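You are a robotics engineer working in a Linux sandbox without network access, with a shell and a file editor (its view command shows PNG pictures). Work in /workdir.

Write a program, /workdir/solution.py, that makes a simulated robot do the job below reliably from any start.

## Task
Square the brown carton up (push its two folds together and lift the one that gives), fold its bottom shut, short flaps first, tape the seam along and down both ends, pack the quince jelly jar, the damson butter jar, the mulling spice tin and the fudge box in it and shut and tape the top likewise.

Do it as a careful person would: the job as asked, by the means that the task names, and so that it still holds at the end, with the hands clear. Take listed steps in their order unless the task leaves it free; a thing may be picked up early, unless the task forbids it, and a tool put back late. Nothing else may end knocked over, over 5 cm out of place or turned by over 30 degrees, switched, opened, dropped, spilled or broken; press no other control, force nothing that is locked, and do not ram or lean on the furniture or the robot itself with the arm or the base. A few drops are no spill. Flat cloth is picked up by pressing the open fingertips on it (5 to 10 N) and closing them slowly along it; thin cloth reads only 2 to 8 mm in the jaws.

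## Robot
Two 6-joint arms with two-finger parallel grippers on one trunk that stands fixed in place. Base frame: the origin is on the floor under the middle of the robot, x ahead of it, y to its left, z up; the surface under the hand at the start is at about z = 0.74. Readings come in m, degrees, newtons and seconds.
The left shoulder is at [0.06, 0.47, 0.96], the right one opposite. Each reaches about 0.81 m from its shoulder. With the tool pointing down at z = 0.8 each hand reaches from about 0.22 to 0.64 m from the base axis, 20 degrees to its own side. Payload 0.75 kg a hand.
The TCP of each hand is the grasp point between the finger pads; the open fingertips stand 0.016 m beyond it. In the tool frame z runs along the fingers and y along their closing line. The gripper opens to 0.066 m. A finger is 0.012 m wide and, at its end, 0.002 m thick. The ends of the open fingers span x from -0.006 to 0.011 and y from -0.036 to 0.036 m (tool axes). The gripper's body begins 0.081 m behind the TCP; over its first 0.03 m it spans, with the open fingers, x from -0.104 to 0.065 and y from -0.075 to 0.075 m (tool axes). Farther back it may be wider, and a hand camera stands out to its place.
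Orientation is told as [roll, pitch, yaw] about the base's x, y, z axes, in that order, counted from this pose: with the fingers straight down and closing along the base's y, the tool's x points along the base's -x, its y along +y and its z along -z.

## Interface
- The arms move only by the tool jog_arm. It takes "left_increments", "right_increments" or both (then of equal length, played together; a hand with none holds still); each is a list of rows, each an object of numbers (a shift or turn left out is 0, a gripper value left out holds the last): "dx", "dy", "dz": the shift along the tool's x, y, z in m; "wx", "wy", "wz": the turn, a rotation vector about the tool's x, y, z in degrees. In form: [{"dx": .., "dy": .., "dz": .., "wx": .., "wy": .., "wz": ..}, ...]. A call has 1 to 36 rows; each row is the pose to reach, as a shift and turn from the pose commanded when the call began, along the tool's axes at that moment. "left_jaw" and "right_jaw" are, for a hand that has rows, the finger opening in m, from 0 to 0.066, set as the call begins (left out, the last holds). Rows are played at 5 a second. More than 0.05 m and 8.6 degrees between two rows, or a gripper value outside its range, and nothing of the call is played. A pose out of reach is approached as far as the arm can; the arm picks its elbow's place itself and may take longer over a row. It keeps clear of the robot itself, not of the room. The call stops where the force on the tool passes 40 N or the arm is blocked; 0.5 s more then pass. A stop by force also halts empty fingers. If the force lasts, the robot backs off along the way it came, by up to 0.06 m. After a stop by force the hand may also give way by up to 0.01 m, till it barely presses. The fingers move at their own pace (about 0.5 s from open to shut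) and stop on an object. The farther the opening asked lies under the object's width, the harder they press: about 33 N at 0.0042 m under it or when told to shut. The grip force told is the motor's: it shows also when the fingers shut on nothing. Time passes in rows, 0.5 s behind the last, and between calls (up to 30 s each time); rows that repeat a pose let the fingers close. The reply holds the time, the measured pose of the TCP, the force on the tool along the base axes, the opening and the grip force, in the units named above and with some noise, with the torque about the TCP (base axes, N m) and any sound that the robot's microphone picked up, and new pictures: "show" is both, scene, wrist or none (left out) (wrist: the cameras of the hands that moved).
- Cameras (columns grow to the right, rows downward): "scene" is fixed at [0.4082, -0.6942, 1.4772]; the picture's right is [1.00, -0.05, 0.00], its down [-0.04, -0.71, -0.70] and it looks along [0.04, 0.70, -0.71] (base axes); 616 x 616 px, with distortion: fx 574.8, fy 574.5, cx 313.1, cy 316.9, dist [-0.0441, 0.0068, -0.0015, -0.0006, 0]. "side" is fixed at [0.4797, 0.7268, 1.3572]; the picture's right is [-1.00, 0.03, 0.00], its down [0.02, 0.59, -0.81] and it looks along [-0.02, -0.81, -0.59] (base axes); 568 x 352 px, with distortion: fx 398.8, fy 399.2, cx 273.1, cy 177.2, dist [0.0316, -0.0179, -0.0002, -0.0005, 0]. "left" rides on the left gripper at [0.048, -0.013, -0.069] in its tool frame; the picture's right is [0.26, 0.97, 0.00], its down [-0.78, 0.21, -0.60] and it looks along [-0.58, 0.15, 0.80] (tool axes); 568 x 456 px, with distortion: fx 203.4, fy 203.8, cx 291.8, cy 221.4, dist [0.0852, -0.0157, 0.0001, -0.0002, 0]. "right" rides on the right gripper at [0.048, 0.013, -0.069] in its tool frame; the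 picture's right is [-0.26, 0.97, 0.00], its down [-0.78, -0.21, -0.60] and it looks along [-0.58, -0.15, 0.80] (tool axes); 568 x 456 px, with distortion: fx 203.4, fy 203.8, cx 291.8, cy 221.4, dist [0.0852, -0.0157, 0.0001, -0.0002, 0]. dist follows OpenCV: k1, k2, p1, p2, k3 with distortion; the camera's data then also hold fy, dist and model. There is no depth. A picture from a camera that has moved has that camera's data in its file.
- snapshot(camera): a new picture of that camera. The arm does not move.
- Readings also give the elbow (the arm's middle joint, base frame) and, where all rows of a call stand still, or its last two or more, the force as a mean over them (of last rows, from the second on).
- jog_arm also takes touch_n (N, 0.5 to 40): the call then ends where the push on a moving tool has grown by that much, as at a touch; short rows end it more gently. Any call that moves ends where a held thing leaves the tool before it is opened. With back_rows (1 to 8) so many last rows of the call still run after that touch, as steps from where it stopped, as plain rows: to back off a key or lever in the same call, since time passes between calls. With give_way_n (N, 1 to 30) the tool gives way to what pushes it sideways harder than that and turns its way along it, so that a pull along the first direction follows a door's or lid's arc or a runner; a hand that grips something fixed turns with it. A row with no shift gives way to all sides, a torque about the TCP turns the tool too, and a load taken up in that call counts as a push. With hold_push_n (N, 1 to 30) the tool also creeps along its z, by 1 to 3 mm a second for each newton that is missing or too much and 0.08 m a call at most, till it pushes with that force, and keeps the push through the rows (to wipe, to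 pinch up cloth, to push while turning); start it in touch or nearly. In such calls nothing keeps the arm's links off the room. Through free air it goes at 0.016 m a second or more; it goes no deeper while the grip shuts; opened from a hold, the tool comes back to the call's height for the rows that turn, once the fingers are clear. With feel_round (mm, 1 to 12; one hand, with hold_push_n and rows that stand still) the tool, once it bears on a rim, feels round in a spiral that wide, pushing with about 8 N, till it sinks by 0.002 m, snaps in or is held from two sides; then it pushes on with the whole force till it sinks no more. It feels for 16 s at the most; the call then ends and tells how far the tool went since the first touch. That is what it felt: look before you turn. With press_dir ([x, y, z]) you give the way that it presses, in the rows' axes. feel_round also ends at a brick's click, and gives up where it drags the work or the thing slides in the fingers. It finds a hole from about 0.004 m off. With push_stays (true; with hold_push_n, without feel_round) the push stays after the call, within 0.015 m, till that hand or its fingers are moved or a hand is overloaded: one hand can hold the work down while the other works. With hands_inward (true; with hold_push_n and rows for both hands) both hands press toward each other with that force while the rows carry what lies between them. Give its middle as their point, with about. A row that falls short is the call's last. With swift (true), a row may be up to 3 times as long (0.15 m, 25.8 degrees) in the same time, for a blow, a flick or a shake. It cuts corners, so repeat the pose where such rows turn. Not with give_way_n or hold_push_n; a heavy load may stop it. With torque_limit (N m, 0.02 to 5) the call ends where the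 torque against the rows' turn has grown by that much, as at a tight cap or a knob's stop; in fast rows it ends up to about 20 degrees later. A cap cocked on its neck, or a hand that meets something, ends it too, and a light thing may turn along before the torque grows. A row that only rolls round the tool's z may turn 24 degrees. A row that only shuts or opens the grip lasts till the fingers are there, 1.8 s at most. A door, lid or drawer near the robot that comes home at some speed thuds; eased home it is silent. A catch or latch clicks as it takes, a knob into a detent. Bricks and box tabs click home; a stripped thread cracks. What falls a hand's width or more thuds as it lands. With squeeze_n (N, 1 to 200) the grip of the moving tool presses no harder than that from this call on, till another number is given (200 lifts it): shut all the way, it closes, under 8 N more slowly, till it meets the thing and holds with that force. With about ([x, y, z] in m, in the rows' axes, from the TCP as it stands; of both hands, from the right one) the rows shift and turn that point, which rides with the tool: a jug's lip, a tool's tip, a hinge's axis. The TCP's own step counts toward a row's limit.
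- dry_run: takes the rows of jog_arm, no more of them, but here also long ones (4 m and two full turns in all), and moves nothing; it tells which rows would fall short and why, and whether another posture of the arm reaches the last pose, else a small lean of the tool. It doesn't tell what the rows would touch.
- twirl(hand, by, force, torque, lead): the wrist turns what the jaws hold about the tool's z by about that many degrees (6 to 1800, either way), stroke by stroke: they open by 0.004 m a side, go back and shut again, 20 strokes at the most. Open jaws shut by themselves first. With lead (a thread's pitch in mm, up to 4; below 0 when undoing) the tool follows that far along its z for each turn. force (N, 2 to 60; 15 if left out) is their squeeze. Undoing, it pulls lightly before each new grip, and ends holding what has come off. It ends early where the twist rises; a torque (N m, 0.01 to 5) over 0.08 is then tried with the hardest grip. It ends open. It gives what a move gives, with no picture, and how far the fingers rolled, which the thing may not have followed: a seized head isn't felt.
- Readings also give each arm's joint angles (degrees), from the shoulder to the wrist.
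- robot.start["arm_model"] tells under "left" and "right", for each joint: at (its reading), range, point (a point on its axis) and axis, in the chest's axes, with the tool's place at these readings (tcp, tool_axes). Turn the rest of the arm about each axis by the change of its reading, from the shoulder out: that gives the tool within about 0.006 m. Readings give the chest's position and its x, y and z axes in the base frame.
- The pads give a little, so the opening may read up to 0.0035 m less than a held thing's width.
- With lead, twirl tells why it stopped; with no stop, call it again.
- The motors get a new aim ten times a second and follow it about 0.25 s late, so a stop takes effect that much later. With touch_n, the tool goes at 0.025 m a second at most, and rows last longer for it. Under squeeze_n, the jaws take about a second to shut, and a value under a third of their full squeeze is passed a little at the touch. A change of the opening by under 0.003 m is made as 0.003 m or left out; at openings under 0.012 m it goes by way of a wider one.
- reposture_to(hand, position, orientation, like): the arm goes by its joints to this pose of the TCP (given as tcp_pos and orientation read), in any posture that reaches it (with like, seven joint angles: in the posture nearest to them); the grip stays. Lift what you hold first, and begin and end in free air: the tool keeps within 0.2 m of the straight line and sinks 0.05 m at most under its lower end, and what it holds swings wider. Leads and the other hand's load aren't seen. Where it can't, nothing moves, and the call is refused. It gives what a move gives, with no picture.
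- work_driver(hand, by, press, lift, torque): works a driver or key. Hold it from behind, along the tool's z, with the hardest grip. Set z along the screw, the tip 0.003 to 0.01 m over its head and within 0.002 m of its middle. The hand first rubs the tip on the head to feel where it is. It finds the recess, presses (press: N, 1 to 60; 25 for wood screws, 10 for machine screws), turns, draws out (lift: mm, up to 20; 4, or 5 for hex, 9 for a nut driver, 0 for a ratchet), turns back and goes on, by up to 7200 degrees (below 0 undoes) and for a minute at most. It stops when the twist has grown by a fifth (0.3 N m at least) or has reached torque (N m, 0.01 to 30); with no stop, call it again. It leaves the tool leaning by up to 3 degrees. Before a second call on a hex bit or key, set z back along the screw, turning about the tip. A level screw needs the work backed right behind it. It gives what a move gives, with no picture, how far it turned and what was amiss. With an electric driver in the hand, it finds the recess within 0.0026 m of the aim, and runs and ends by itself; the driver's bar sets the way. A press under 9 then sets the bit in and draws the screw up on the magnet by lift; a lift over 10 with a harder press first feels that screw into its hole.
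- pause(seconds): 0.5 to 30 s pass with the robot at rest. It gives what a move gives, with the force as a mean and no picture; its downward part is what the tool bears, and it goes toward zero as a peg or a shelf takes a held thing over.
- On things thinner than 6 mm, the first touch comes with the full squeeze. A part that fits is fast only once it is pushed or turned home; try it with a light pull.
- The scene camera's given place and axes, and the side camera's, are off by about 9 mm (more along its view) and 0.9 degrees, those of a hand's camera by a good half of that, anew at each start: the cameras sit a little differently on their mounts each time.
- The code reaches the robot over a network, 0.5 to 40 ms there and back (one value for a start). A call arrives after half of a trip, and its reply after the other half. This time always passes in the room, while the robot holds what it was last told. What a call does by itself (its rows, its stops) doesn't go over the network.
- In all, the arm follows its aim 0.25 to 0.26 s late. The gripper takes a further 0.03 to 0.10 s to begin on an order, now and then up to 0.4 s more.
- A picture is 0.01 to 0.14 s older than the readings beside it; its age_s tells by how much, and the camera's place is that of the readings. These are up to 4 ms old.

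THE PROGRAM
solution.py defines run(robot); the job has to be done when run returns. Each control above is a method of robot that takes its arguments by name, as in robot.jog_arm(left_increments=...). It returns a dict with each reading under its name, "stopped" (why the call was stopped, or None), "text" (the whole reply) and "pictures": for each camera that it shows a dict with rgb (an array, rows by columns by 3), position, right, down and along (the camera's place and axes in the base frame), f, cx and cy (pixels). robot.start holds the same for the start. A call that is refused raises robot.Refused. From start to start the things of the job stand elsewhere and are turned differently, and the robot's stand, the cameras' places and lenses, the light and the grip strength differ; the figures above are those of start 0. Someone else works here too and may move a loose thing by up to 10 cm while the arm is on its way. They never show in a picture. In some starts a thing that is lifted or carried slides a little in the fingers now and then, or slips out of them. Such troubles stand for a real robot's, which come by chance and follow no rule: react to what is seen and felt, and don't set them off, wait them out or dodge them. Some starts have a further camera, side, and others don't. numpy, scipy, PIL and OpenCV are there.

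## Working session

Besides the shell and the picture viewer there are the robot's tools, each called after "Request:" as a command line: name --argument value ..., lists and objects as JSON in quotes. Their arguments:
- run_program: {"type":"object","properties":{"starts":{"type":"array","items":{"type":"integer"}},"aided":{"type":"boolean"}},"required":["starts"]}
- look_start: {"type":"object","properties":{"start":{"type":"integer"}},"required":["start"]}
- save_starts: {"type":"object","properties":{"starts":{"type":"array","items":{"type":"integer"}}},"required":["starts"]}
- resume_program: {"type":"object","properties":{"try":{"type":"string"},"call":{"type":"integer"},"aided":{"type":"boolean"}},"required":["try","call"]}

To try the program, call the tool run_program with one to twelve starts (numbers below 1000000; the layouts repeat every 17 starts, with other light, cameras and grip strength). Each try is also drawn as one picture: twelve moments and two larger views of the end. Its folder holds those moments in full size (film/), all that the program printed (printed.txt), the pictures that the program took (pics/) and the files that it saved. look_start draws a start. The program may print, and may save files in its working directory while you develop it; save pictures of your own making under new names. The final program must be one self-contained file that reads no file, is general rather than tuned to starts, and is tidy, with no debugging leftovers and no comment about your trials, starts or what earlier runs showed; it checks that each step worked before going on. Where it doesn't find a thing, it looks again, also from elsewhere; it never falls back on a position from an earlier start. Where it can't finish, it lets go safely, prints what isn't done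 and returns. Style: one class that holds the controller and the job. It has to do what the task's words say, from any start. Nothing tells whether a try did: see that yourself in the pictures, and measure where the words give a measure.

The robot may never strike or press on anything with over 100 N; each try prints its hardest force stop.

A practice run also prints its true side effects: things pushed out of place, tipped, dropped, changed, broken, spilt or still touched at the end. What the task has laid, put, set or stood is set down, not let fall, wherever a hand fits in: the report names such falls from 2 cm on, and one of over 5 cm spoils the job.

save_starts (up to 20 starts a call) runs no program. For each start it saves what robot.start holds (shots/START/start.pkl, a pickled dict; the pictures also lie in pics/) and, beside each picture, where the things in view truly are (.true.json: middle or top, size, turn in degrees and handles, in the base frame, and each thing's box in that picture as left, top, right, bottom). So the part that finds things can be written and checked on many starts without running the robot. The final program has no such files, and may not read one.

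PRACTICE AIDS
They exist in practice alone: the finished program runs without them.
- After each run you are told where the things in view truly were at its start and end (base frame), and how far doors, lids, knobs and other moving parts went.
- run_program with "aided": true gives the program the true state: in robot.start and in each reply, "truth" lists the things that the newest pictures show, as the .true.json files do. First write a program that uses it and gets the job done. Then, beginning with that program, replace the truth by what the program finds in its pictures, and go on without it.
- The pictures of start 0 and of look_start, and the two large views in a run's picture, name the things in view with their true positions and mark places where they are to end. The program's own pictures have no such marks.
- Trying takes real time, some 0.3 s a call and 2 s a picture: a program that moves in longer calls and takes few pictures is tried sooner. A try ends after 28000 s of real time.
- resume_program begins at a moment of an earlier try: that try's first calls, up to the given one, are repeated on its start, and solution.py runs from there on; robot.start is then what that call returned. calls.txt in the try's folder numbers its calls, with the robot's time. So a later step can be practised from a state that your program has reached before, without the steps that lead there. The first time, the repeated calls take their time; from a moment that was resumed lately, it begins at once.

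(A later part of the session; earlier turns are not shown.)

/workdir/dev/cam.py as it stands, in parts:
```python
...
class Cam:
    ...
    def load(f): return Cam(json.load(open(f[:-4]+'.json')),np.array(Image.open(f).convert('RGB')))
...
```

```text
truly, at the start (base frame, m): brown carton middle [0.37, -0.24, 0.742], turned -90.0 degrees; quince jelly jar middle [0.421, 0.183, 0.784], turned -115.0 degrees; brown carton inside top [0.325, -0.24, 0.818], turned -90.0 degrees; damson butter jar middle [0.375, 0.106, 0.784], turned -115.0 degrees; mulling spice tin middle [0.335, 0.234, 0.773], turned -129.0 degrees; fudge box middle [0.289, 0.157, 0.766], turned -118.0 degrees; brown carton left wall middle [0.37, -0.205, 0.748], turned to 2.0 degrees (shut 90.0, open 0.0); brown carton left bottom flap middle [0.285, -0.205, 0.748], turned to 0.0 degrees (shut 90.0, open 0.0); brown carton left top flap middle [0.455, -0.205, 0.748], turned to 0.0 degrees (shut 90.0, open 0.0); brown carton front bottom flap middle [0.281, -0.24, 0.742], turned to 0.0 degrees (shut 90.0, open 0.0); brown carton front top flap middle [0.459, -0.24, 0.742], turned to 0.0 degrees (shut 90.0, open 0.0); preserves board middle [0.355, 0.17, 0.744], turned -121.0 degrees; brown carton back wall middle [0.37, -0.39, 0.751], turned to 178.0 degrees (shut 90.0, open 0.0); brown carton back bottom flap middle [0.281, -0.39, 0.751], turned to 0.0 degrees (shut 90.0, open 0.0); brown carton back top flap middle [0.459, -0.39, 0.751], turned to 0.0 degrees (shut 90.0, open 0.0); brown carton right wall middle [0.37, -0.425, 0.744], turned to 2.0 degrees (shut 90.0, open 0.0)
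truly, at the end (base frame, m): brown carton middle [0.341, -0.226, 0.792], turned 147.0 degrees; brown carton right top flap middle [0.322, -0.121, 0.839], turned to 90.0 degrees (shut 90.0, open 0.0); brown carton front top flap middle [0.362, -0.194, 0.843], turned to 89.7 degrees (shut 90.0, open 0.0); brown carton back top flap middle [0.404, -0.129, 0.843], turned to 90.3 degrees (shut 90.0, open 0.0); brown carton right wall middle [0.29, -0.1, 0.792], turned to 89.7 degrees (shut 90.0, open 0.0); brown carton left top flap middle [0.445, -0.203, 0.839], turned to 90.0 degrees (shut 90.0, open 0.0); brown carton back wall middle [0.425, -0.098, 0.792], turned to 90.3 degrees (shut 90.0, open 0.0); brown carton right bottom flap middle [0.322, -0.121, 0.745], turned to 89.7 degrees (shut 90.0, open 0.0); brown carton left wall middle [0.477, -0.223, 0.792], turned to 89.7 degrees (shut 90.0, open 0.0); preserves board middle [0.355, 0.17, 0.744], turned -121.0 degrees
truly, parts that move: brown carton left wall turns from 90 (shut) to 0 (open) degrees: 2 at the start, 2 to 135 on the way, 89.7 at the end; brown carton left bottom flap turns from 90 (shut) to 0 (open) degrees: 0 at the start, 0 to 104.2 on the way, 89.7 at the end; brown carton left top flap turns from 90 (shut) to 0 (open) degrees: 0 at the start, -3.6 to 101.2 on the way, 90 at the end; brown carton front bottom flap turns from 90 (shut) to 0 (open) degrees: 0 at the start, -6.5 to 90.3 on the way, 89.4 at the end; brown carton front top flap turns from 90 (shut) to 0 (open) degrees: 0 at the start, -109.5 to 90.3 on the way, 89.7 at the end; brown carton back wall turns from 90 (shut) to 0 (open) degrees: 178 at the start, 45 to 178 on the way, 90.3 at the end; brown carton back bottom flap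 turns from 90 (shut) to 0 (open) degrees: 0 at the start, -0.6 to 90.3 on the way, 90 at the end; brown carton back top flap turns from 90 (shut) to 0 (open) degrees: 0 at the start, -106.1 to 90.3 on the way, 90.3 at the end
Trying again, as the spice tin is no longer under the hand
The carton is packed, shut and taped.

start 504: the program ran to its end; ended at 617 s after 515 calls; force stops 0; side effects: none; picture: runs/081_start504/film.png
truly, at the start (base frame, m): brown carton middle [0.42, -0.04, 0.742], turned -90.0 degrees; quince jelly jar middle [0.421, 0.304, 0.784], turned 176.0 degrees; brown carton inside top [0.375, -0.04, 0.818], turned -90.0 degrees; damson butter jar middle [0.333, 0.32, 0.784], turned 176.0 degrees; mulling spice tin middle [0.439, 0.402, 0.773], turned 162.0 degrees; fudge box middle [0.351, 0.418, 0.766], turned 173.0 degrees; brown carton left bottom flap middle [0.335, -0.005, 0.748], turned to 0.0 degrees (shut 90.0, open 0.0); brown carton front bottom flap middle [0.331, -0.04, 0.742], turned to 0.0 degrees (shut 90.0, open 0.0); brown carton left wall middle [0.42, -0.005, 0.748], turned to 2.0 degrees (shut 90.0, open 0.0); brown carton back bottom flap middle [0.331, -0.19, 0.751], turned to 0.0 degrees (shut 90.0, open 0.0); brown carton left top flap middle [0.505, -0.005, 0.748], turned to 0.0 degrees (shut 90.0, open 0.0); preserves board middle [0.386, 0.361, 0.744], turned 170.0 degrees; brown carton back wall middle [0.42, -0.19, 0.751], turned to 178.0 degrees (shut 90.0, open 0.0); brown carton right bottom flap middle [0.335, -0.225, 0.744], turned to -0.0 degrees (shut 90.0, open 0.0); brown carton front top flap middle [0.509, -0.04, 0.742], turned to 0.0 degrees (shut 90.0, open 0.0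); brown carton right wall middle [0.42, -0.225, 0.744], turned to 2.0 degrees (shut 90.0, open 0.0)
truly, at the end (base frame, m): brown carton middle [0.346, -0.219, 0.792], turned 146.0 degrees; brown carton right top flap middle [0.326, -0.113, 0.839], turned to 90.0 degrees (shut 90.0, open 0.0); brown carton front top flap middle [0.367, -0.187, 0.843], turned to 90.3 degrees (shut 90.0, open 0.0); brown carton back top flap middle [0.408, -0.121, 0.843], turned to 90.3 degrees (shut 90.0, open 0.0); brown carton right wall middle [0.294, -0.092, 0.792], turned to 89.0 degrees (shut 90.0, open 0.0); brown carton left top flap middle [0.449, -0.195, 0.839], turned to 90.0 degrees (shut 90.0, open 0.0); brown carton back wall middle [0.429, -0.09, 0.792], turned to 91.0 degrees (shut 90.0, open 0.0); brown carton right bottom flap middle [0.326, -0.113, 0.745], turned to 89.7 degrees (shut 90.0, open 0.0); brown carton left wall middle [0.481, -0.216, 0.792], turned to 89.0 degrees (shut 90.0, open 0.0); red tape gun middle [0.464, -0.384, 0.769], turned -5.0 degrees
truly, parts that move: brown carton left bottom flap turns from 90 (shut) to 0 (open) degrees: 0 at the start, 0 to 106.8 on the way, 89.7 at the end; brown carton front bottom flap turns from 90 (shut) to 0 (open) degrees: 0 at the start, -5.6 to 90.3 on the way, 90 at the end; brown carton left wall turns from 90 (shut) to 0 (open) degrees: 2 at the start, 2 to 135 on the way, 89 at the end; brown carton back bottom flap turns from 90 (shut) to 0 (open) degrees: 0 at the start, -1.4 to 90.3 on the way, 90 at the end; brown carton left top flap turns from 90 (shut) to 0 (open) degrees: 0 at the start, -2.3 to 101.7 on the way, 90 at the end; brown carton back wall turns from 90 (shut) to 0 (open) degrees: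 178 at the start, 45 to 178 on the way, 91 at the end; brown carton right bottom flap turns from 90 (shut) to 0 (open) degrees: -0 at the start, -0 to 106.6 on the way, 89.7 at the end; brown carton front top flap turns from 90 (shut) to 0 (open) degrees: 0 at the start, -110.3 to 90.3 on the way, 90.3 at the end
Trying again, as the spice tin is no longer under the hand
The carton is packed, shut and taped.

start 505: the program ran to its end; ended at 664 s after 532 calls; force stops 0; side effects: none; picture: runs/081_start505/film.png
truly, at the start (base frame, m): brown carton middle [0.37, -0.19, 0.742], turned -90.0 degrees; quince jelly jar middle [0.354, 0.142, 0.784], turned 107.0 degrees; brown carton inside top [0.325, -0.19, 0.818], turned -90.0 degrees; damson butter jar middle [0.336, 0.23, 0.784], turned 107.0 degrees; mulling spice tin middle [0.452, 0.161, 0.773], turned 93.0 degrees; fudge box middle [0.434, 0.25, 0.766], turned 104.0 degrees; preserves board middle [0.394, 0.196, 0.744], turned 101.0 degrees; brown carton left bottom flap middle [0.285, -0.155, 0.748], turned to 0.0 degrees (shut 90.0, open 0.0); brown carton front bottom flap middle [0.281, -0.19, 0.742], turned to 0.0 degrees (shut 90.0, open 0.0); brown carton left wall middle [0.37, -0.155, 0.748], turned to 2.0 degrees (shut 90.0, open 0.0); brown carton left top flap middle [0.455, -0.155, 0.748], turned to 0.0 degrees (shut 90.0, open 0.0); brown carton front top flap middle [0.459, -0.19, 0.742], turned to 0.0 degrees (shut 90.0, open 0.0); brown carton back bottom flap middle [0.281, -0.34, 0.751], turned to 0.0 degrees (shut 90.0, open 0.0); brown carton back wall middle [0.37, -0.34, 0.751], turned to 178.0 degrees (shut 90.0, open 0.0); brown carton right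 bottom flap middle [0.285, -0.375, 0.744], turned to -0.0 degrees (shut 90.0, open 0.0); brown carton back top flap middle [0.459, -0.34, 0.751], turned to 0.0 degrees (shut 90.0, open 0.0)
truly, at the end (base frame, m): brown carton middle [0.348, -0.219, 0.792], turned 147.0 degrees; brown carton right top flap middle [0.327, -0.113, 0.839], turned to 90.0 degrees (shut 90.0, open 0.0); brown carton front top flap middle [0.369, -0.187, 0.843], turned to 90.3 degrees (shut 90.0, open 0.0); brown carton back top flap middle [0.408, -0.12, 0.843], turned to 90.3 degrees (shut 90.0, open 0.0); brown carton right wall middle [0.295, -0.092, 0.792], turned to 88.6 degrees (shut 90.0, open 0.0); brown carton left top flap middle [0.45, -0.195, 0.839], turned to 90.0 degrees (shut 90.0, open 0.0); brown carton back wall middle [0.429, -0.088, 0.792], turned to 91.4 degrees (shut 90.0, open 0.0); brown carton right bottom flap middle [0.327, -0.113, 0.745], turned to 89.7 degrees (shut 90.0, open 0.0); brown carton left wall middle [0.482, -0.215, 0.792], turned to 88.6 degrees (shut 90.0, open 0.0); preserves board middle [0.394, 0.196, 0.744], turned 101.0 degrees; red tape gun middle [0.415, -0.611, 0.769], turned -8.0 degrees
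truly, parts that move: brown carton left bottom flap turns from 90 (shut) to 0 (open) degrees: 0 at the start, 0 to 108 on the way, 89.7 at the end; brown carton front bottom flap turns from 90 (shut) to 0 (open) degrees: 0 at the start, -5.6 to 90.3 on the way, 90 at the end; brown carton left wall turns from 90 (shut) to 0 (open) degrees: 2 at the start, 2 to 135 on the way, 88.6 at the end; brown carton left top flap turns from 90 (shut) to 0 (open) degrees: 0 at the start, -1.7 to 103.2 on the way, 90 at the end; brown carton front top flap turns from 90 (shut) to 0 (open) degrees: 0 at the start, -112.9 to 90.3 on the way, 90.3 at the end; brown carton back bottom flap turns from 90 (shut) to 0 (open) degrees: 0 at the start, -1.1 to 90.3 on the way, 90 at the end; brown carton back wall turns from 90 (shut) to 0 (open) degrees: 178 at the start, 45 to 178 on the way, 91.4 at the end; brown carton right bottom flap turns from 90 (shut) to 0 (open) degrees: -0 at the start, -0 to 110.4 on the way, 89.7 at the end
The carton is packed, shut and taped.

start 506: the program ran to its end; ended at 643 s after 530 calls; force stops 0; side effects: none; picture: runs/081_start506/film.png
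truly, at the start (base frame, m): brown carton middle [0.37, -0.24, 0.742], turned -90.0 degrees; quince jelly jar middle [0.508, 0.187, 0.784], turned -89.0 degrees; brown carton inside top [0.325, -0.24, 0.818], turned -90.0 degrees; damson butter jar middle [0.5, 0.097, 0.784], turned -89.0 degrees; mulling spice tin middle [0.409, 0.196, 0.773], turned -103.0 degrees; fudge box middle [0.401, 0.106, 0.766], turned -92.0 degrees; brown carton back top flap middle [0.459, -0.39, 0.751], turned to 0.0 degrees (shut 90.0, open 0.0); brown carton back wall middle [0.37, -0.39, 0.751], turned to 178.0 degrees (shut 90.0, open 0.0); brown carton front top flap middle [0.459, -0.24, 0.742], turned to 0.0 degrees (shut 90.0, open 0.0); preserves board middle [0.454, 0.146, 0.744], turned -95.0 degrees; brown carton left top flap middle [0.455, -0.205, 0.748], turned to 0.0 degrees (shut 90.0, open 0.0); brown carton back bottom flap middle [0.281, -0.39, 0.751], turned to 0.0 degrees (shut 90.0, open 0.0); brown carton left wall middle [0.37, -0.205, 0.748], turned to 2.0 degrees (shut 90.0, open 0.0); carton leaflet middle [0.636, -0.181, 0.873], turned -89.0 degrees; brown carton front bottom flap middle [0.281, -0.24, 0.742], turned to 0.0 degrees (shut 90.0, open 0.0); brown carton left bottom flap middle [0.285, -0.205, 0.748], turned to 0.0 degrees (shut 90.0, open 0.0)
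truly, at the end (base frame, m): brown carton middle [0.344, -0.218, 0.792], turned 148.0 degrees; brown carton front top flap middle [0.364, -0.185, 0.843], turned to 90.0 degrees (shut 90.0, open 0.0); brown carton right top flap middle [0.321, -0.114, 0.839], turned to 90.0 degrees (shut 90.0, open 0.0); brown carton back top flap middle [0.404, -0.119, 0.843], turned to 90.3 degrees (shut 90.0, open 0.0); brown carton right wall middle [0.289, -0.094, 0.792], turned to 89.6 degrees (shut 90.0, open 0.0); brown carton left top flap middle [0.446, -0.191, 0.839], turned to 90.0 degrees (shut 90.0, open 0.0); brown carton back wall middle [0.424, -0.087, 0.792], turned to 90.4 degrees (shut 90.0, open 0.0); brown carton right bottom flap middle [0.321, -0.114, 0.745], turned to 89.7 degrees (shut 90.0, open 0.0); brown carton left wall middle [0.479, -0.211, 0.792], turned to 89.6 degrees (shut 90.0, open 0.0); preserves board middle [0.454, 0.146, 0.744], turned -95.0 degrees; carton leaflet middle [0.636, -0.181, 0.873], turned -89.0 degrees
truly, parts that move: brown carton back top flap turns from 90 (shut) to 0 (open) degrees: 0 at the start, -108.1 to 90.3 on the way, 90.3 at the end; brown carton back wall turns from 90 (shut) to 0 (open) degrees: 178 at the start, 45 to 178 on the way, 90.4 at the end; brown carton front top flap turns from 90 (shut) to 0 (open) degrees: 0 at the start, -111.7 to 90.3 on the way, 90 at the end; brown carton left top flap turns from 90 (shut) to 0 (open) degrees: 0 at the start, -1.9 to 102.3 on the way, 90 at the end; brown carton back bottom flap turns from 90 (shut) to 0 (open) degrees: 0 at the start, -0.7 to 90.3 on the way, 90 at the end; brown carton left wall turns from 90 (shut) to 0 (open) degrees: 2 at the start,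 2 to 135 on the way, 89.6 at the end; brown carton front bottom flap turns from 90 (shut) to 0 (open) degrees: 0 at the start, -5.8 to 90.3 on the way, 89.9 at the end; brown carton left bottom flap turns from 90 (shut) to 0 (open) degrees: 0 at the start, 0 to 105.1 on the way, 89.7 at the end
The carton is packed, shut and taped.

start 507: the program ran to its end; ended at 618 s after 513 calls; force stops 0; side effects: none; picture: runs/081_start507/film.png
truly, at the start (base frame, m): brown carton middle [0.47, -0.14, 0.742], turned -90.0 degrees; quince jelly jar middle [0.399, 0.205, 0.784], turned 94.0 degrees; brown carton inside top [0.425, -0.14, 0.818], turned -90.0 degrees; damson butter jar middle [0.402, 0.295, 0.784], turned 94.0 degrees; mulling spice tin middle [0.499, 0.202, 0.773], turned 80.0 degrees; fudge box middle [0.502, 0.292, 0.766], turned 91.0 degrees; brown carton front bottom flap middle [0.381, -0.14, 0.742], turned to 0.0 degrees (shut 90.0, open 0.0); brown carton left bottom flap middle [0.385, -0.105, 0.748], turned to 0.0 degrees (shut 90.0, open 0.0); brown carton left wall middle [0.47, -0.105, 0.748], turned to 2.0 degrees (shut 90.0, open 0.0); brown carton back bottom flap middle [0.381, -0.29, 0.751], turned to 0.0 degrees (shut 90.0, open 0.0); brown carton back wall middle [0.47, -0.29, 0.751], turned to 178.0 degrees (shut 90.0, open 0.0); brown carton right bottom flap middle [0.385, -0.325, 0.744], turned to -0.0 degrees (shut 90.0, open 0.0); brown carton right wall middle [0.47, -0.325, 0.744], turned to 2.0 degrees (shut 90.0, open 0.0); brown carton left top flap middle [0.555, -0.105, 0.748], turned to 0.0 degrees (shut 90.0, open 0.0); brown carton front top flap middle [0.559, -0.14, 0.742], turned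 to 0.0 degrees (shut 90.0, open 0.0); brown carton back top flap middle [0.559, -0.29, 0.751], turned to 0.0 degrees (shut 90.0, open 0.0)
truly, at the end (base frame, m): brown carton middle [0.352, -0.18, 0.792], turned 144.0 degrees; brown carton right top flap middle [0.336, -0.073, 0.839], turned to 90.0 degrees (shut 90.0, open 0.0); brown carton front top flap middle [0.374, -0.149, 0.843], turned to 89.9 degrees (shut 90.0, open 0.0); brown carton back top flap middle [0.417, -0.085, 0.843], turned to 90.3 degrees (shut 90.0, open 0.0); brown carton right wall middle [0.305, -0.052, 0.792], turned to 88.6 degrees (shut 90.0, open 0.0); brown carton left top flap middle [0.455, -0.161, 0.839], turned to 90.0 degrees (shut 90.0, open 0.0); brown carton back wall middle [0.439, -0.054, 0.792], turned to 91.4 degrees (shut 90.0, open 0.0); brown carton left wall middle [0.486, -0.182, 0.792], turned to 88.6 degrees (shut 90.0, open 0.0); preserves board middle [0.451, 0.249, 0.744], turned 88.0 degrees
truly, parts that move: brown carton front bottom flap turns from 90 (shut) to 0 (open) degrees: 0 at the start, -6.8 to 90.3 on the way, 90 at the end; brown carton left bottom flap turns from 90 (shut) to 0 (open) degrees: 0 at the start, 0 to 103.9 on the way, 89.7 at the end; brown carton left wall turns from 90 (shut) to 0 (open) degrees: 2 at the start, 2 to 135 on the way, 88.6 at the end; brown carton back bottom flap turns from 90 (shut) to 0 (open) degrees: 0 at the start, -1.8 to 90.3 on the way, 90 at the end; brown carton back wall turns from 90 (shut) to 0 (open) degrees: 178 at the start, 45 to 178 on the way, 91.4 at the end; brown carton right bottom flap turns from 90 (shut) to 0 (open) degrees: -0 at the start, -0 to 109.2 on the way, 89.7 at the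 end; brown carton right wall turns from 90 (shut) to 0 (open) degrees: 2 at the start, 2 to 135 on the way, 88.6 at the end; brown carton left top flap turns from 90 (shut) to 0 (open) degrees: 0 at the start, -1.8 to 99.6 on the way, 90 at the end
The carton is packed, shut and taped.

start 508: the program ran to its end; ended at 573 s after 491 calls; force stops 0; side effects: none; picture: runs/081_start508/film.png
truly, at the start (base frame, m): brown carton middle [0.37, -0.09, 0.742], turned -90.0 degrees; quince jelly jar middle [0.442, 0.271, 0.784], turned 91.0 degrees; brown carton inside top [0.325, -0.09, 0.818], turned -90.0 degrees; damson butter jar middle [0.45, 0.36, 0.784], turned 91.0 degrees; mulling spice tin middle [0.542, 0.262, 0.773], turned 77.0 degrees; fudge box middle [0.55, 0.351, 0.766], turned 88.0 degrees; brown carton left bottom flap middle [0.285, -0.055, 0.748], turned to 0.0 degrees (shut 90.0, open 0.0); brown carton front bottom flap middle [0.281, -0.09, 0.742], turned to 0.0 degrees (shut 90.0, open 0.0); brown carton left wall middle [0.37, -0.055, 0.748], turned to 2.0 degrees (shut 90.0, open 0.0); brown carton left top flap middle [0.455, -0.055, 0.748], turned to 0.0 degrees (shut 90.0, open 0.0); brown carton back bottom flap middle [0.281, -0.24, 0.751], turned to 0.0 degrees (shut 90.0, open 0.0); preserves board middle [0.496, 0.311, 0.744], turned 85.0 degrees; brown carton front top flap middle [0.459, -0.09, 0.742], turned to 0.0 degrees (shut 90.0, open 0.0); brown carton back wall middle [0.37, -0.24, 0.751], turned to 178.0 degrees (shut 90.0, open 0.0); brown carton right bottom flap middle [0.285, -0.275, 0.744], turned to -0.0 degrees (shut 90.0, open 0.0); brown carton right wall middle [0.37, -0.275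, 0.744], turned to 2.0 degrees (shut 90.0, open 0.0)
truly, at the end (base frame, m): brown carton middle [0.346, -0.219, 0.792], turned 146.0 degrees; brown carton right top flap middle [0.328, -0.113, 0.839], turned to 90.0 degrees (shut 90.0, open 0.0); brown carton front top flap middle [0.368, -0.188, 0.843], turned to 90.3 degrees (shut 90.0, open 0.0); brown carton back top flap middle [0.409, -0.122, 0.843], turned to 90.3 degrees (shut 90.0, open 0.0); brown carton right wall middle [0.296, -0.092, 0.792], turned to 88.8 degrees (shut 90.0, open 0.0); brown carton left top flap middle [0.449, -0.197, 0.839], turned to 90.0 degrees (shut 90.0, open 0.0); brown carton back wall middle [0.431, -0.091, 0.792], turned to 91.2 degrees (shut 90.0, open 0.0); brown carton right bottom flap middle [0.328, -0.113, 0.745], turned to 89.7 degrees (shut 90.0, open 0.0); brown carton left wall middle [0.481, -0.218, 0.792], turned to 88.8 degrees (shut 90.0, open 0.0); red tape gun middle [0.459, -0.502, 0.769], turned -16.0 degrees
truly, parts that move: brown carton left bottom flap turns from 90 (shut) to 0 (open) degrees: 0 at the start, 0 to 104.9 on the way, 89.7 at the end; brown carton front bottom flap turns from 90 (shut) to 0 (open) degrees: 0 at the start, -4.6 to 90.3 on the way, 90 at the end; brown carton left wall turns from 90 (shut) to 0 (open) degrees: 2 at the start, 2 to 135 on the way, 88.8 at the end; brown carton left top flap turns from 90 (shut) to 0 (open) degrees: 0 at the start, -2.3 to 102.2 on the way, 90 at the end; brown carton back bottom flap turns from 90 (shut) to 0 (open) degrees: 0 at the start, -1.5 to 90.3 on the way, 90 at the end; brown carton front top flap turns from 90 (shut) to 0 (open) degrees: 0 at the start, -106.7 to 90.3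 on the way, 90.3 at the end; brown carton back wall turns from 90 (shut) to 0 (open) degrees: 178 at the start, 45 to 178 on the way, 91.2 at the end; brown carton right bottom flap turns from 90 (shut) to 0 (open) degrees: -0 at the start, -0 to 110.2 on the way, 89.7 at the end
The carton is packed, shut and taped.

start 509: the program ran to its end; ended at 646 s after 531 calls; force stops 0; side effects: none; picture: runs/081_start509/film.png
truly, at the start (base frame, m): brown carton middle [0.37, -0.19, 0.742], turned -90.0 degrees; quince jelly jar middle [0.45, 0.175, 0.784], turned -84.0 degrees; brown carton inside top [0.325, -0.19, 0.818], turned -90.0 degrees; damson butter jar middle [0.45, 0.085, 0.784], turned -84.0 degrees; mulling spice tin middle [0.35, 0.175, 0.773], turned -98.0 degrees; fudge box middle [0.35, 0.085, 0.766], turned -87.0 degrees; preserves board middle [0.4, 0.13, 0.744], turned -90.0 degrees; brown carton left wall middle [0.37, -0.155, 0.748], turned to 2.0 degrees (shut 90.0, open 0.0); brown carton back wall middle [0.37, -0.34, 0.751], turned to 178.0 degrees (shut 90.0, open 0.0); brown carton left bottom flap middle [0.285, -0.155, 0.748], turned to 0.0 degrees (shut 90.0, open 0.0); brown carton back bottom flap middle [0.281, -0.34, 0.751], turned to 0.0 degrees (shut 90.0, open 0.0); brown carton front bottom flap middle [0.281, -0.19, 0.742], turned to 0.0 degrees (shut 90.0, open 0.0); brown carton left top flap middle [0.455, -0.155, 0.748], turned to 0.0 degrees (shut 90.0, open 0.0); brown carton right wall middle [0.37, -0.375, 0.744], turned to 2.0 degrees (shut 90.0, open 0.0); brown carton back top flap middle [0.459, -0.34, 0.751], turned to 0.0 degrees (shut 90.0, open 0.0); brown carton front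 top flap middle [0.459, -0.19, 0.742], turned to 0.0 degrees (shut 90.0, open 0.0)
truly, at the end (base frame, m): brown carton middle [0.347, -0.205, 0.792], turned 148.0 degrees; brown carton right top flap middle [0.326, -0.1, 0.839], turned to 90.0 degrees (shut 90.0, open 0.0); brown carton front top flap middle [0.368, -0.173, 0.843], turned to 89.4 degrees (shut 90.0, open 0.0); brown carton back top flap middle [0.408, -0.107, 0.843], turned to 90.3 degrees (shut 90.0, open 0.0); brown carton right wall middle [0.294, -0.08, 0.792], turned to 89.6 degrees (shut 90.0, open 0.0); brown carton left top flap middle [0.45, -0.179, 0.839], turned to 90.0 degrees (shut 90.0, open 0.0); brown carton back wall middle [0.429, -0.075, 0.792], turned to 90.4 degrees (shut 90.0, open 0.0); brown carton right bottom flap middle [0.326, -0.1, 0.745], turned to 89.7 degrees (shut 90.0, open 0.0); brown carton left wall middle [0.482, -0.2, 0.792], turned to 89.6 degrees (shut 90.0, open 0.0); preserves board middle [0.4, 0.13, 0.744], turned -90.0 degrees
truly, parts that move: brown carton left wall turns from 90 (shut) to 0 (open) degrees: 2 at the start, 2 to 135 on the way, 89.6 at the end; brown carton back wall turns from 90 (shut) to 0 (open) degrees: 178 at the start, 45 to 178 on the way, 90.4 at the end; brown carton left bottom flap turns from 90 (shut) to 0 (open) degrees: 0 at the start, 0 to 107.8 on the way, 89.7 at the end; brown carton back bottom flap turns from 90 (shut) to 0 (open) degrees: 0 at the start, -1.5 to 90.3 on the way, 89.9 at the end; brown carton front bottom flap turns from 90 (shut) to 0 (open) degrees: 0 at the start, -6.6 to 90.3 on the way, 89.5 at the end; brown carton left top flap turns from 90 (shut) to 0 (open) degrees: 0 at the start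, -2.2 to 106 on the way, 90 at the end; brown carton right wall turns from 90 (shut) to 0 (open) degrees: 2 at the start, 2 to 135 on the way, 89.6 at the end; brown carton back top flap turns from 90 (shut) to 0 (open) degrees: 0 at the start, -109.1 to 90.3 on the way, 90.3 at the end
The carton is packed, shut and taped.

start 510: the program ran to its end; ended at 635 s after 510 calls; force stops 0; side effects: none; picture: runs/081_start510/film.png
truly, at the start (base frame, m): brown carton middle [0.47, -0.14, 0.742], turned -90.0 degrees; quince jelly jar middle [0.616, 0.315, 0.784], turned -86.0 degrees; brown carton inside top [0.425, -0.14, 0.818], turned -90.0 degrees; damson butter jar middle [0.614, 0.225, 0.784], turned -86.0 degrees; mulling spice tin middle [0.516, 0.318, 0.773], turned -100.0 degrees; fudge box middle [0.514, 0.228, 0.766], turned -89.0 degrees; brown carton left bottom flap middle [0.385, -0.105, 0.748], turned to 0.0 degrees (shut 90.0, open 0.0); brown carton front bottom flap middle [0.381, -0.14, 0.742], turned to 0.0 degrees (shut 90.0, open 0.0); brown carton left wall middle [0.47, -0.105, 0.748], turned to 2.0 degrees (shut 90.0, open 0.0); brown carton back bottom flap middle [0.381, -0.29, 0.751], turned to 0.0 degrees (shut 90.0, open 0.0); brown carton left top flap middle [0.555, -0.105, 0.748], turned to 0.0 degrees (shut 90.0, open 0.0); brown carton front top flap middle [0.559, -0.14, 0.742], turned to 0.0 degrees (shut 90.0, open 0.0); brown carton back wall middle [0.47, -0.29, 0.751], turned to 178.0 degrees (shut 90.0, open 0.0); brown carton right bottom flap middle [0.385, -0.325, 0.744], turned to -0.0 degrees (shut 90.0, open 0.0); brown carton right wall middle [0.47, -0.325, 0.744], turned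 to 2.0 degrees (shut 90.0, open 0.0); brown carton back top flap middle [0.559, -0.29, 0.751], turned to 0.0 degrees (shut 90.0, open 0.0)
truly, at the end (base frame, m): brown carton middle [0.363, -0.186, 0.792], turned 147.0 degrees; brown carton right top flap middle [0.342, -0.082, 0.839], turned to 90.0 degrees (shut 90.0, open 0.0); brown carton front top flap middle [0.383, -0.154, 0.843], turned to 89.9 degrees (shut 90.0, open 0.0); brown carton back top flap middle [0.425, -0.089, 0.843], turned to 90.3 degrees (shut 90.0, open 0.0); brown carton right wall middle [0.31, -0.061, 0.792], turned to 89.9 degrees (shut 90.0, open 0.0); brown carton left top flap middle [0.466, -0.162, 0.839], turned to 90.0 degrees (shut 90.0, open 0.0); brown carton back wall middle [0.446, -0.057, 0.792], turned to 90.1 degrees (shut 90.0, open 0.0); brown carton right bottom flap middle [0.342, -0.082, 0.745], turned to 89.7 degrees (shut 90.0, open 0.0); brown carton left wall middle [0.498, -0.183, 0.792], turned to 89.9 degrees (shut 90.0, open 0.0)
truly, parts that move: brown carton left bottom flap turns from 90 (shut) to 0 (open) degrees: 0 at the start, 0 to 105.1 on the way, 89.7 at the end; brown carton front bottom flap turns from 90 (shut) to 0 (open) degrees: 0 at the start, -6 to 90.3 on the way, 89.4 at the end; brown carton left wall turns from 90 (shut) to 0 (open) degrees: 2 at the start, 2 to 135 on the way, 89.9 at the end; brown carton back bottom flap turns from 90 (shut) to 0 (open) degrees: 0 at the start, 0 to 90.3 on the way, 89.9 at the end; brown carton left top flap turns from 90 (shut) to 0 (open) degrees: 0 at the start, -2.3 to 100.6 on the way, 90 at the end; brown carton front top flap turns from 90 (shut) to 0 (open) degrees: 0 at the start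, -113.4 to 90.3 on the way, 89.9 at the end; brown carton back wall turns from 90 (shut) to 0 (open) degrees: 178 at the start, 45 to 178 on the way, 90.1 at the end; brown carton right bottom flap turns from 90 (shut) to 0 (open) degrees: -0 at the start, -0 to 107.3 on the way, 89.7 at the end
The carton is packed, shut and taped.

start 511: the program ran to its end; ended at 610 s after 505 calls; force stops 0; side effects: none; picture: runs/081_start511/film.png
truly, at the start (base frame, m): brown carton middle [0.42, -0.14, 0.742], turned -90.0 degrees; quince jelly jar middle [0.458, 0.311, 0.784], turned -84.0 degrees; brown carton inside top [0.375, -0.14, 0.818], turned -90.0 degrees; damson butter jar middle [0.459, 0.221, 0.784], turned -84.0 degrees; mulling spice tin middle [0.358, 0.31, 0.773], turned -98.0 degrees; fudge box middle [0.359, 0.22, 0.766], turned -87.0 degrees; brown carton left bottom flap middle [0.335, -0.105, 0.748], turned to 0.0 degrees (shut 90.0, open 0.0); brown carton front bottom flap middle [0.331, -0.14, 0.742], turned to 0.0 degrees (shut 90.0, open 0.0); brown carton left wall middle [0.42, -0.105, 0.748], turned to 2.0 degrees (shut 90.0, open 0.0); preserves board middle [0.409, 0.265, 0.744], turned -90.0 degrees; brown carton back bottom flap middle [0.331, -0.29, 0.751], turned to 0.0 degrees (shut 90.0, open 0.0); brown carton left top flap middle [0.505, -0.105, 0.748], turned to 0.0 degrees (shut 90.0, open 0.0); brown carton back wall middle [0.42, -0.29, 0.751], turned to 178.0 degrees (shut 90.0, open 0.0); brown carton right bottom flap middle [0.335, -0.325, 0.744], turned to -0.0 degrees (shut 90.0, open 0.0); brown carton front top flap middle [0.509, -0.14, 0.742], turned to 0.0 degrees (shut 90.0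, open 0.0); brown carton right wall middle [0.42, -0.325, 0.744], turned to 2.0 degrees (shut 90.0, open 0.0)
truly, at the end (base frame, m): brown carton middle [0.34, -0.223, 0.792], turned 147.0 degrees; brown carton right top flap middle [0.319, -0.117, 0.839], turned to 90.0 degrees (shut 90.0, open 0.0); brown carton front top flap middle [0.361, -0.191, 0.843], turned to 89.8 degrees (shut 90.0, open 0.0); brown carton back top flap middle [0.4, -0.124, 0.843], turned to 90.3 degrees (shut 90.0, open 0.0); brown carton right wall middle [0.286, -0.097, 0.792], turned to 88.5 degrees (shut 90.0, open 0.0); brown carton left top flap middle [0.442, -0.198, 0.839], turned to 90.0 degrees (shut 90.0, open 0.0); brown carton back wall middle [0.42, -0.092, 0.792], turned to 91.5 degrees (shut 90.0, open 0.0); brown carton right bottom flap middle [0.319, -0.117, 0.745], turned to 89.7 degrees (shut 90.0, open 0.0); brown carton left wall middle [0.474, -0.218, 0.792], turned to 88.5 degrees (shut 90.0, open 0.0); preserves board middle [0.409, 0.265, 0.744], turned -90.0 degrees; red tape gun middle [0.484, -0.574, 0.769], turned 22.0 degrees
truly, parts that move: brown carton left bottom flap turns from 90 (shut) to 0 (open) degrees: 0 at the start, 0 to 104.1 on the way, 89.7 at the end; brown carton front bottom flap turns from 90 (shut) to 0 (open) degrees: 0 at the start, -6 to 90.3 on the way, 90 at the end; brown carton left wall turns from 90 (shut) to 0 (open) degrees: 2 at the start, 2 to 135 on the way, 88.5 at the end; brown carton back bottom flap turns from 90 (shut) to 0 (open) degrees: 0 at the start, -1.5 to 90.3 on the way, 90 at the end; brown carton left top flap turns from 90 (shut) to 0 (open) degrees: 0 at the start, -1 to 101.6 on the way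, 90 at the end; brown carton back wall turns from 90 (shut) to 0 (open) degrees: 178 at the start, 45 to 178 on the way, 91.5 at the end; brown carton right bottom flap turns from 90 (shut) to 0 (open) degrees: -0 at the start, -0 to 107.5 on the way, 89.7 at the end; brown carton front top flap turns from 90 (shut) to 0 (open) degrees: 0 at the start, -110.5 to 90.3 on the way, 89.8 at the end
The carton is packed, shut and taped.
```

```bash
cd /workdir/runs; ls 081_start500; ls 081_start500/film; ls 081_start500/pics | tail -12; ls 081_start500/pics | wc -l; head -30 081_start500/calls.txt; cat 081_start500/printed.txt; cat ../dev/wall.py
```

```text
calls.txt
film
film.png
pics
printed.txt
solution.py
00_0s.png
01_54s.png
02_130s.png
03_209s.png
04_307s.png
05_364s.png
06_436s.png
07_493s.png
08_519s.png
09_551s.png
10_623s.png
11_642s.png
550_right.json
550_right.png
551_scene.json
551_scene.png
553_scene.json
553_scene.png
554_side.json
554_side.png
555_left.json
555_left.png
556_right.json
556_right.png
472
1 3.3 s jog_arm
2 4.1 s reposture_to
3 4.9 s reposture_to
4 4.9 s snapshot
5 5.0 s snapshot
6 5.0 s snapshot
7 5.1 s snapshot
8 12.9 s jog_arm
9 12.9 s snapshot
10 13.0 s snapshot
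11 13.1 s snapshot
12 14.6 s snapshot
13 14.7 s snapshot
14 19.1 s jog_arm
15 20.3 s jog_arm
16 21.0 s jog_arm
17 21.9 s jog_arm
18 22.6 s jog_arm
19 23.4 s jog_arm
20 25.9 s jog_arm
21 28.1 s jog_arm
22 28.1 s snapshot
23 28.2 s snapshot
24 28.2 s snapshot
25 28.3 s snapshot
26 34.7 s jog_arm
27 34.8 s snapshot
28 34.9 s snapshot
29 34.9 s snapshot
30 35.0 s snapshot
Trying again, as the fingers do not get round the fudge box
The carton is packed, shut and taped.
"wall.py runs key cam : rectified end walls (a=+-0.1135), b -90..90, h +20..-110"
import sys,pickle,glob,numpy as np,cv2
from ov import pics_of
from PIL import Image
sys.path.insert(0,'/workdir'); import solution as S
tiles=[]
for run in sys.argv[1].split(','):
 for d in sorted(glob.glob('/workdir/runs/'+run)):
  L=pickle.load(open(d+'/looks.pkl','rb'))
  for key in sys.argv[2].split(','):
    st,k=key.split(':'); c=[l for l in L if l['step']==int(st) and (k.lstrip('-').isdigit() or l['at'][0]==k)]
    if not c: continue
    for l in ([c[int(k)]] if k.lstrip('-').isdigit() else c):
      P=pics_of(d,l); j=S.CartonPacker.__new__(S.CartonPacker); j.__dict__.update(pickle.loads(l['me'])); j.reading=l['L']
      if 'after' in l: j.state=l['after']; j.centre,j.turn=j.state[:2],j.state[2]
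      for c in sys.argv[3].split(','):
        if c not in P: continue
        v=j.view_of(c,{**l['pics'][c],'rgb':np.array(Image.open(P[c]).convert('RGB'))}); cam=j.camera(v)
        loc=(cam[0]-j.at(0,0,0))@S.rot_z(j.turn); s=np.sign(loc[0])
        if abs(loc[0])<.14: continue
        b,h=np.meshgrid(np.arange(-90,90,.6),np.arange(20,-110,-.6)); pts=j.at(0,0,0)+np.stack([0*b+s*113.5,s*b,h],-1)/1000@S.rot_z(j.turn).T
        u=np.float32(S.project(v,cam,pts)[0]); o=cv2.remap(np.array(Image.open(P[c]).convert('RGB')),u[...,0],u[...,1],cv2.INTER_CUBIC); o=np.uint8(255*(o/255.)**.6)
        for hh in (0,25,50,75): cv2.line(o,(0,int((20+hh)/.6)),(14,int((20+hh)/.6)),(0,0,255),2)
        cv2.putText(o,f"{d.split('/')[-1]} {key} {c} {'far' if s>0 else 'near'}",(3,14),0,.42,(0,0,255),1); tiles.append(o)
n=min(5,len(tiles))
while len(tiles)%n: tiles.append(np.zeros_like(tiles[0]))
Image.fromarray(np.vstack([np.hstack(tiles[i:i+n]) for i in range(0,len(tiles),n)])).save('/tmp/m.png')
```

View /workdir/runs/081_start502/film.png

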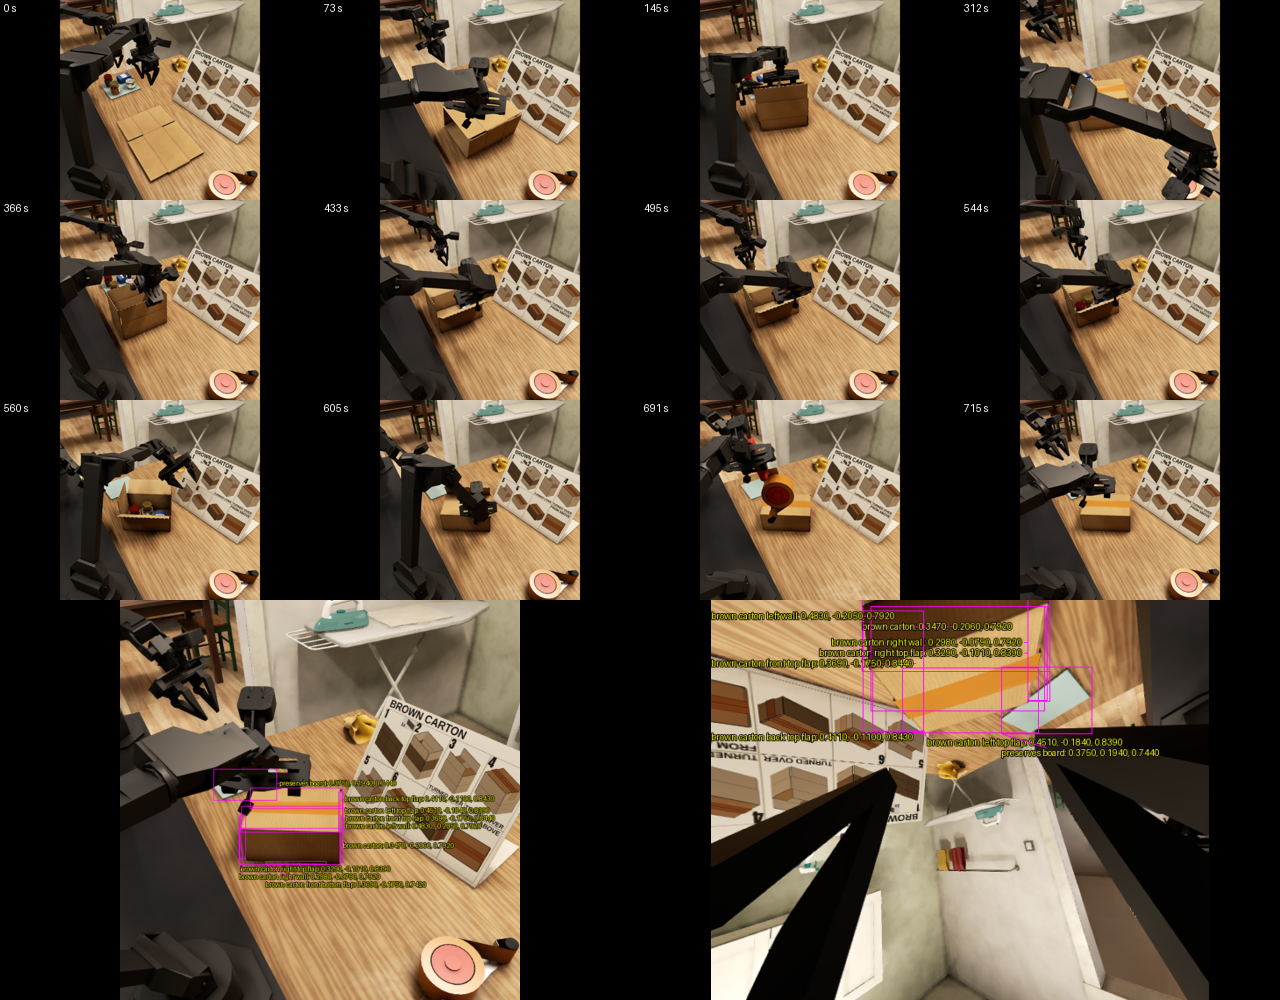

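```bash
cd /workdir/dev; cat fw2.py; cat ../runs/081_start500/pics/555_left.json; echo; ls; tail -20 ../runs/081_start500/calls.txt
```

```text
"fw2.py runs: far wall strokes in the TRUE carton's frame"
import glob,re,sys,pickle,numpy as np
sys.path.insert(0,'/workdir'); import solution as S
from scipy.spatial.transform import Rotation
for d in sorted(sum([glob.glob(f'/workdir/runs/{p}') for p in sys.argv[1:]],[])):
    try: L=pickle.load(open(d+'/log.pkl','rb'))
    except Exception: continue
    rows=[]
    for l in L+[{}]:
        if l.get('at',[''])[0]=='tape_far_wall' and 'truth' in l['L']:
            T={t['name'].replace('brown carton ',''):t for t in l['L']['truth']}
            try: m,A,sk,fl=S.true_standing(T)
            except Exception: rows.append('?'); continue
            rim=T['brown carton']['foot_top_z'][1]-.001
            guess=l['goal']['right'][1]@S.gun_in_hand(S.GUN_SEAT)[1]
            r=S.true_roller(T,m,A,rim,guess)
            if r is None: rows.append('?'); continue
            s=''.join('R' if x=='rip' else '!' for line in l['L']['text'].splitlines() if line.startswith('heard') for x in re.findall(r'\b(rip|snap)\b',line))
            F=np.array(l['L']['right_wrist_force'])@S.rot_z(A)
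            rows.append(f"{r[0][0]*1000:.0f},{r[0][1]*1000:.0f},{r[0][2]*1000:.0f} l{r[1]:.0f}k{r[2]}F{F[0]:.0f}{s}"); info=f'sk{sk:.0f}'
        elif rows:
            print(d[-3:],info,' | '.join(rows[2:8])); rows=[]
{"position": [0.2282, 0.0944, 1.0796], "right": [0.6449, 0.7239, -0.2454], "down": [0.3185, 0.0375, 0.9473], "along": [0.6948, -0.6889, -0.2063], "f": 203.4, "cx": 291.8, "cy": 221.4, "fy": 203.8, "dist": [0.0852, -0.0157, 0.0001, -0.0002, 0], "model": "radial", "age_s": 0.119}
__pycache__
all.pkl
an1.py
an2.py
an3.py
an4.py
an5.py
an6.py
an7.py
an8.py
apex.py
batch.py
cam.py
cmp.py
col.py
crop.py
data.py
dfl.py
e1.py
e10.py
e11.py
e12.py
e13.py
e14.py
e15.py
e16.py
e17.py
e18.py
e19.py
e2.py
e20.py
e21.py
e22.py
e23.py
e24.py
e25.py
e26.py
e3.py
e4.py
e5.py
e6.py
e7.py
e8.py
e9.py
ex2.py
expo.py
ey.py
fake.py
final_v63.py
final_v81.py
first.py
first2.py
fl.py
fw.py
fw2.py
geo.py
gunfit.py
gunfit2.py
gv.py
hands.pkl
hold.py
inside.py
jump.py
lg.sh
lib0.py
lk.py
mk.sh
mont.py
mv.py
nl.py
nw.py
nw2.py
nw3.py
nw4.py
ov.py
pk.py
reg.py
reg2.py
rep.pkl
replay.py
replay_all.py
s2.sh
s3.sh
seat.py
seat2.py
seatv.py
sf.py
sh.sh
sp2.py
sq.py
st.py
st2.py
states.pkl
stress.py
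tb.py
things.py
tv.py
wall.py
xt.py
xy.py
zc.py
zg.py
508 614.7 s snapshot
509 616.2 s jog_arm
510 617.3 s jog_arm
511 618.7 s jog_arm
512 623.1 s jog_arm
513 623.1 s snapshot
514 623.2 s snapshot
515 623.2 s snapshot
516 623.3 s snapshot
517 628.2 s jog_arm
518 632.0 s jog_arm
519 634.2 s jog_arm
520 636.1 s jog_arm
521 636.2 s snapshot
522 636.2 s snapshot
523 642.0 s jog_arm
524 642.0 s snapshot
525 642.1 s snapshot
526 642.2 s snapshot
527 642.3 s snapshot
```

```bash
cd /workdir/dev; cat > ends.py <<'EOF'
"ends.py runs which: views of the carton's ends from a final run's own pictures (virtual pinhole aimed at the carton)"
import sys,glob,json,re,numpy as np,cv2
from PIL import Image
def view(png,target,size=300,span=.34):
    c=json.load(open(png[:-4]+'.json')); im=np.array(Image.open(png).convert('RGB'))
    p=np.array(c['position']); R=np.array([c['right'],c['down'],c['along']])
    d=target-p; dist=np.linalg.norm(d); z=d/dist; x=np.cross(z,[0,0,1]); x/=np.linalg.norm(x); y=np.cross(z,x)
    u,v=np.meshgrid(np.linspace(-.5,.5,size)*span,np.linspace(-.4,.4,int(size*.8))*span)
    pts=(d+u[...,None]*x+v[...,None]*y)@R.T
    K=np.array([[c['f'],0,c['cx']],[0,c['fy'],c['cy']],[0,0,1]])
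    px=cv2.projectPoints(pts.reshape(-1,3),np.zeros(3),np.zeros(3),K,np.array(c['dist'],float))[0].reshape(*u.shape,2).astype(np.float32)
    px[pts[...,2]<0.02]=-9
    o=cv2.remap(im,px[...,0],px[...,1],cv2.INTER_CUBIC); return np.uint8(255*(o/255.)**.6)
tiles=[]
for d in sorted(sum([glob.glob('/workdir/runs/'+p) for p in sys.argv[1].split(',')],[])):
    pics={n:sorted(glob.glob(f'{d}/pics/*_{n}.png')) for n in ('left','right','scene','side')}
    pos=lambda f:np.array(json.load(open(f[:-4]+'.json'))['position'])
    for w in sys.argv[2].split(','):
        T=np.array([.39,-.145,.79])
        if w=='near': f=pics['left'][-1]
        elif w=='far': f=pics['right'][-2]
        elif w=='scene': f=pics['scene'][-1]
        elif w=='top': f=pics['right'][-1]
        o=view(f,T); cv2.putText(o,f"{d[-3:]} {w} {f.split('/')[-1][:-4]}",(3,14),0,.45,(0,0,255),1); tiles.append(o)
n=min(4,len(tiles))
while len(tiles)%n: tiles.append(np.zeros_like(tiles[0]))
Image.fromarray(np.vstack([np.hstack(tiles[i:i+n]) for i in range(0,len(tiles),n)])).save('/tmp/m.png')
EOF
python3 ends.py "081_*" near; cp /tmp/m.png /tmp/m1.png; python3 ends.py "081_*" far
```

```text
(no output)
```

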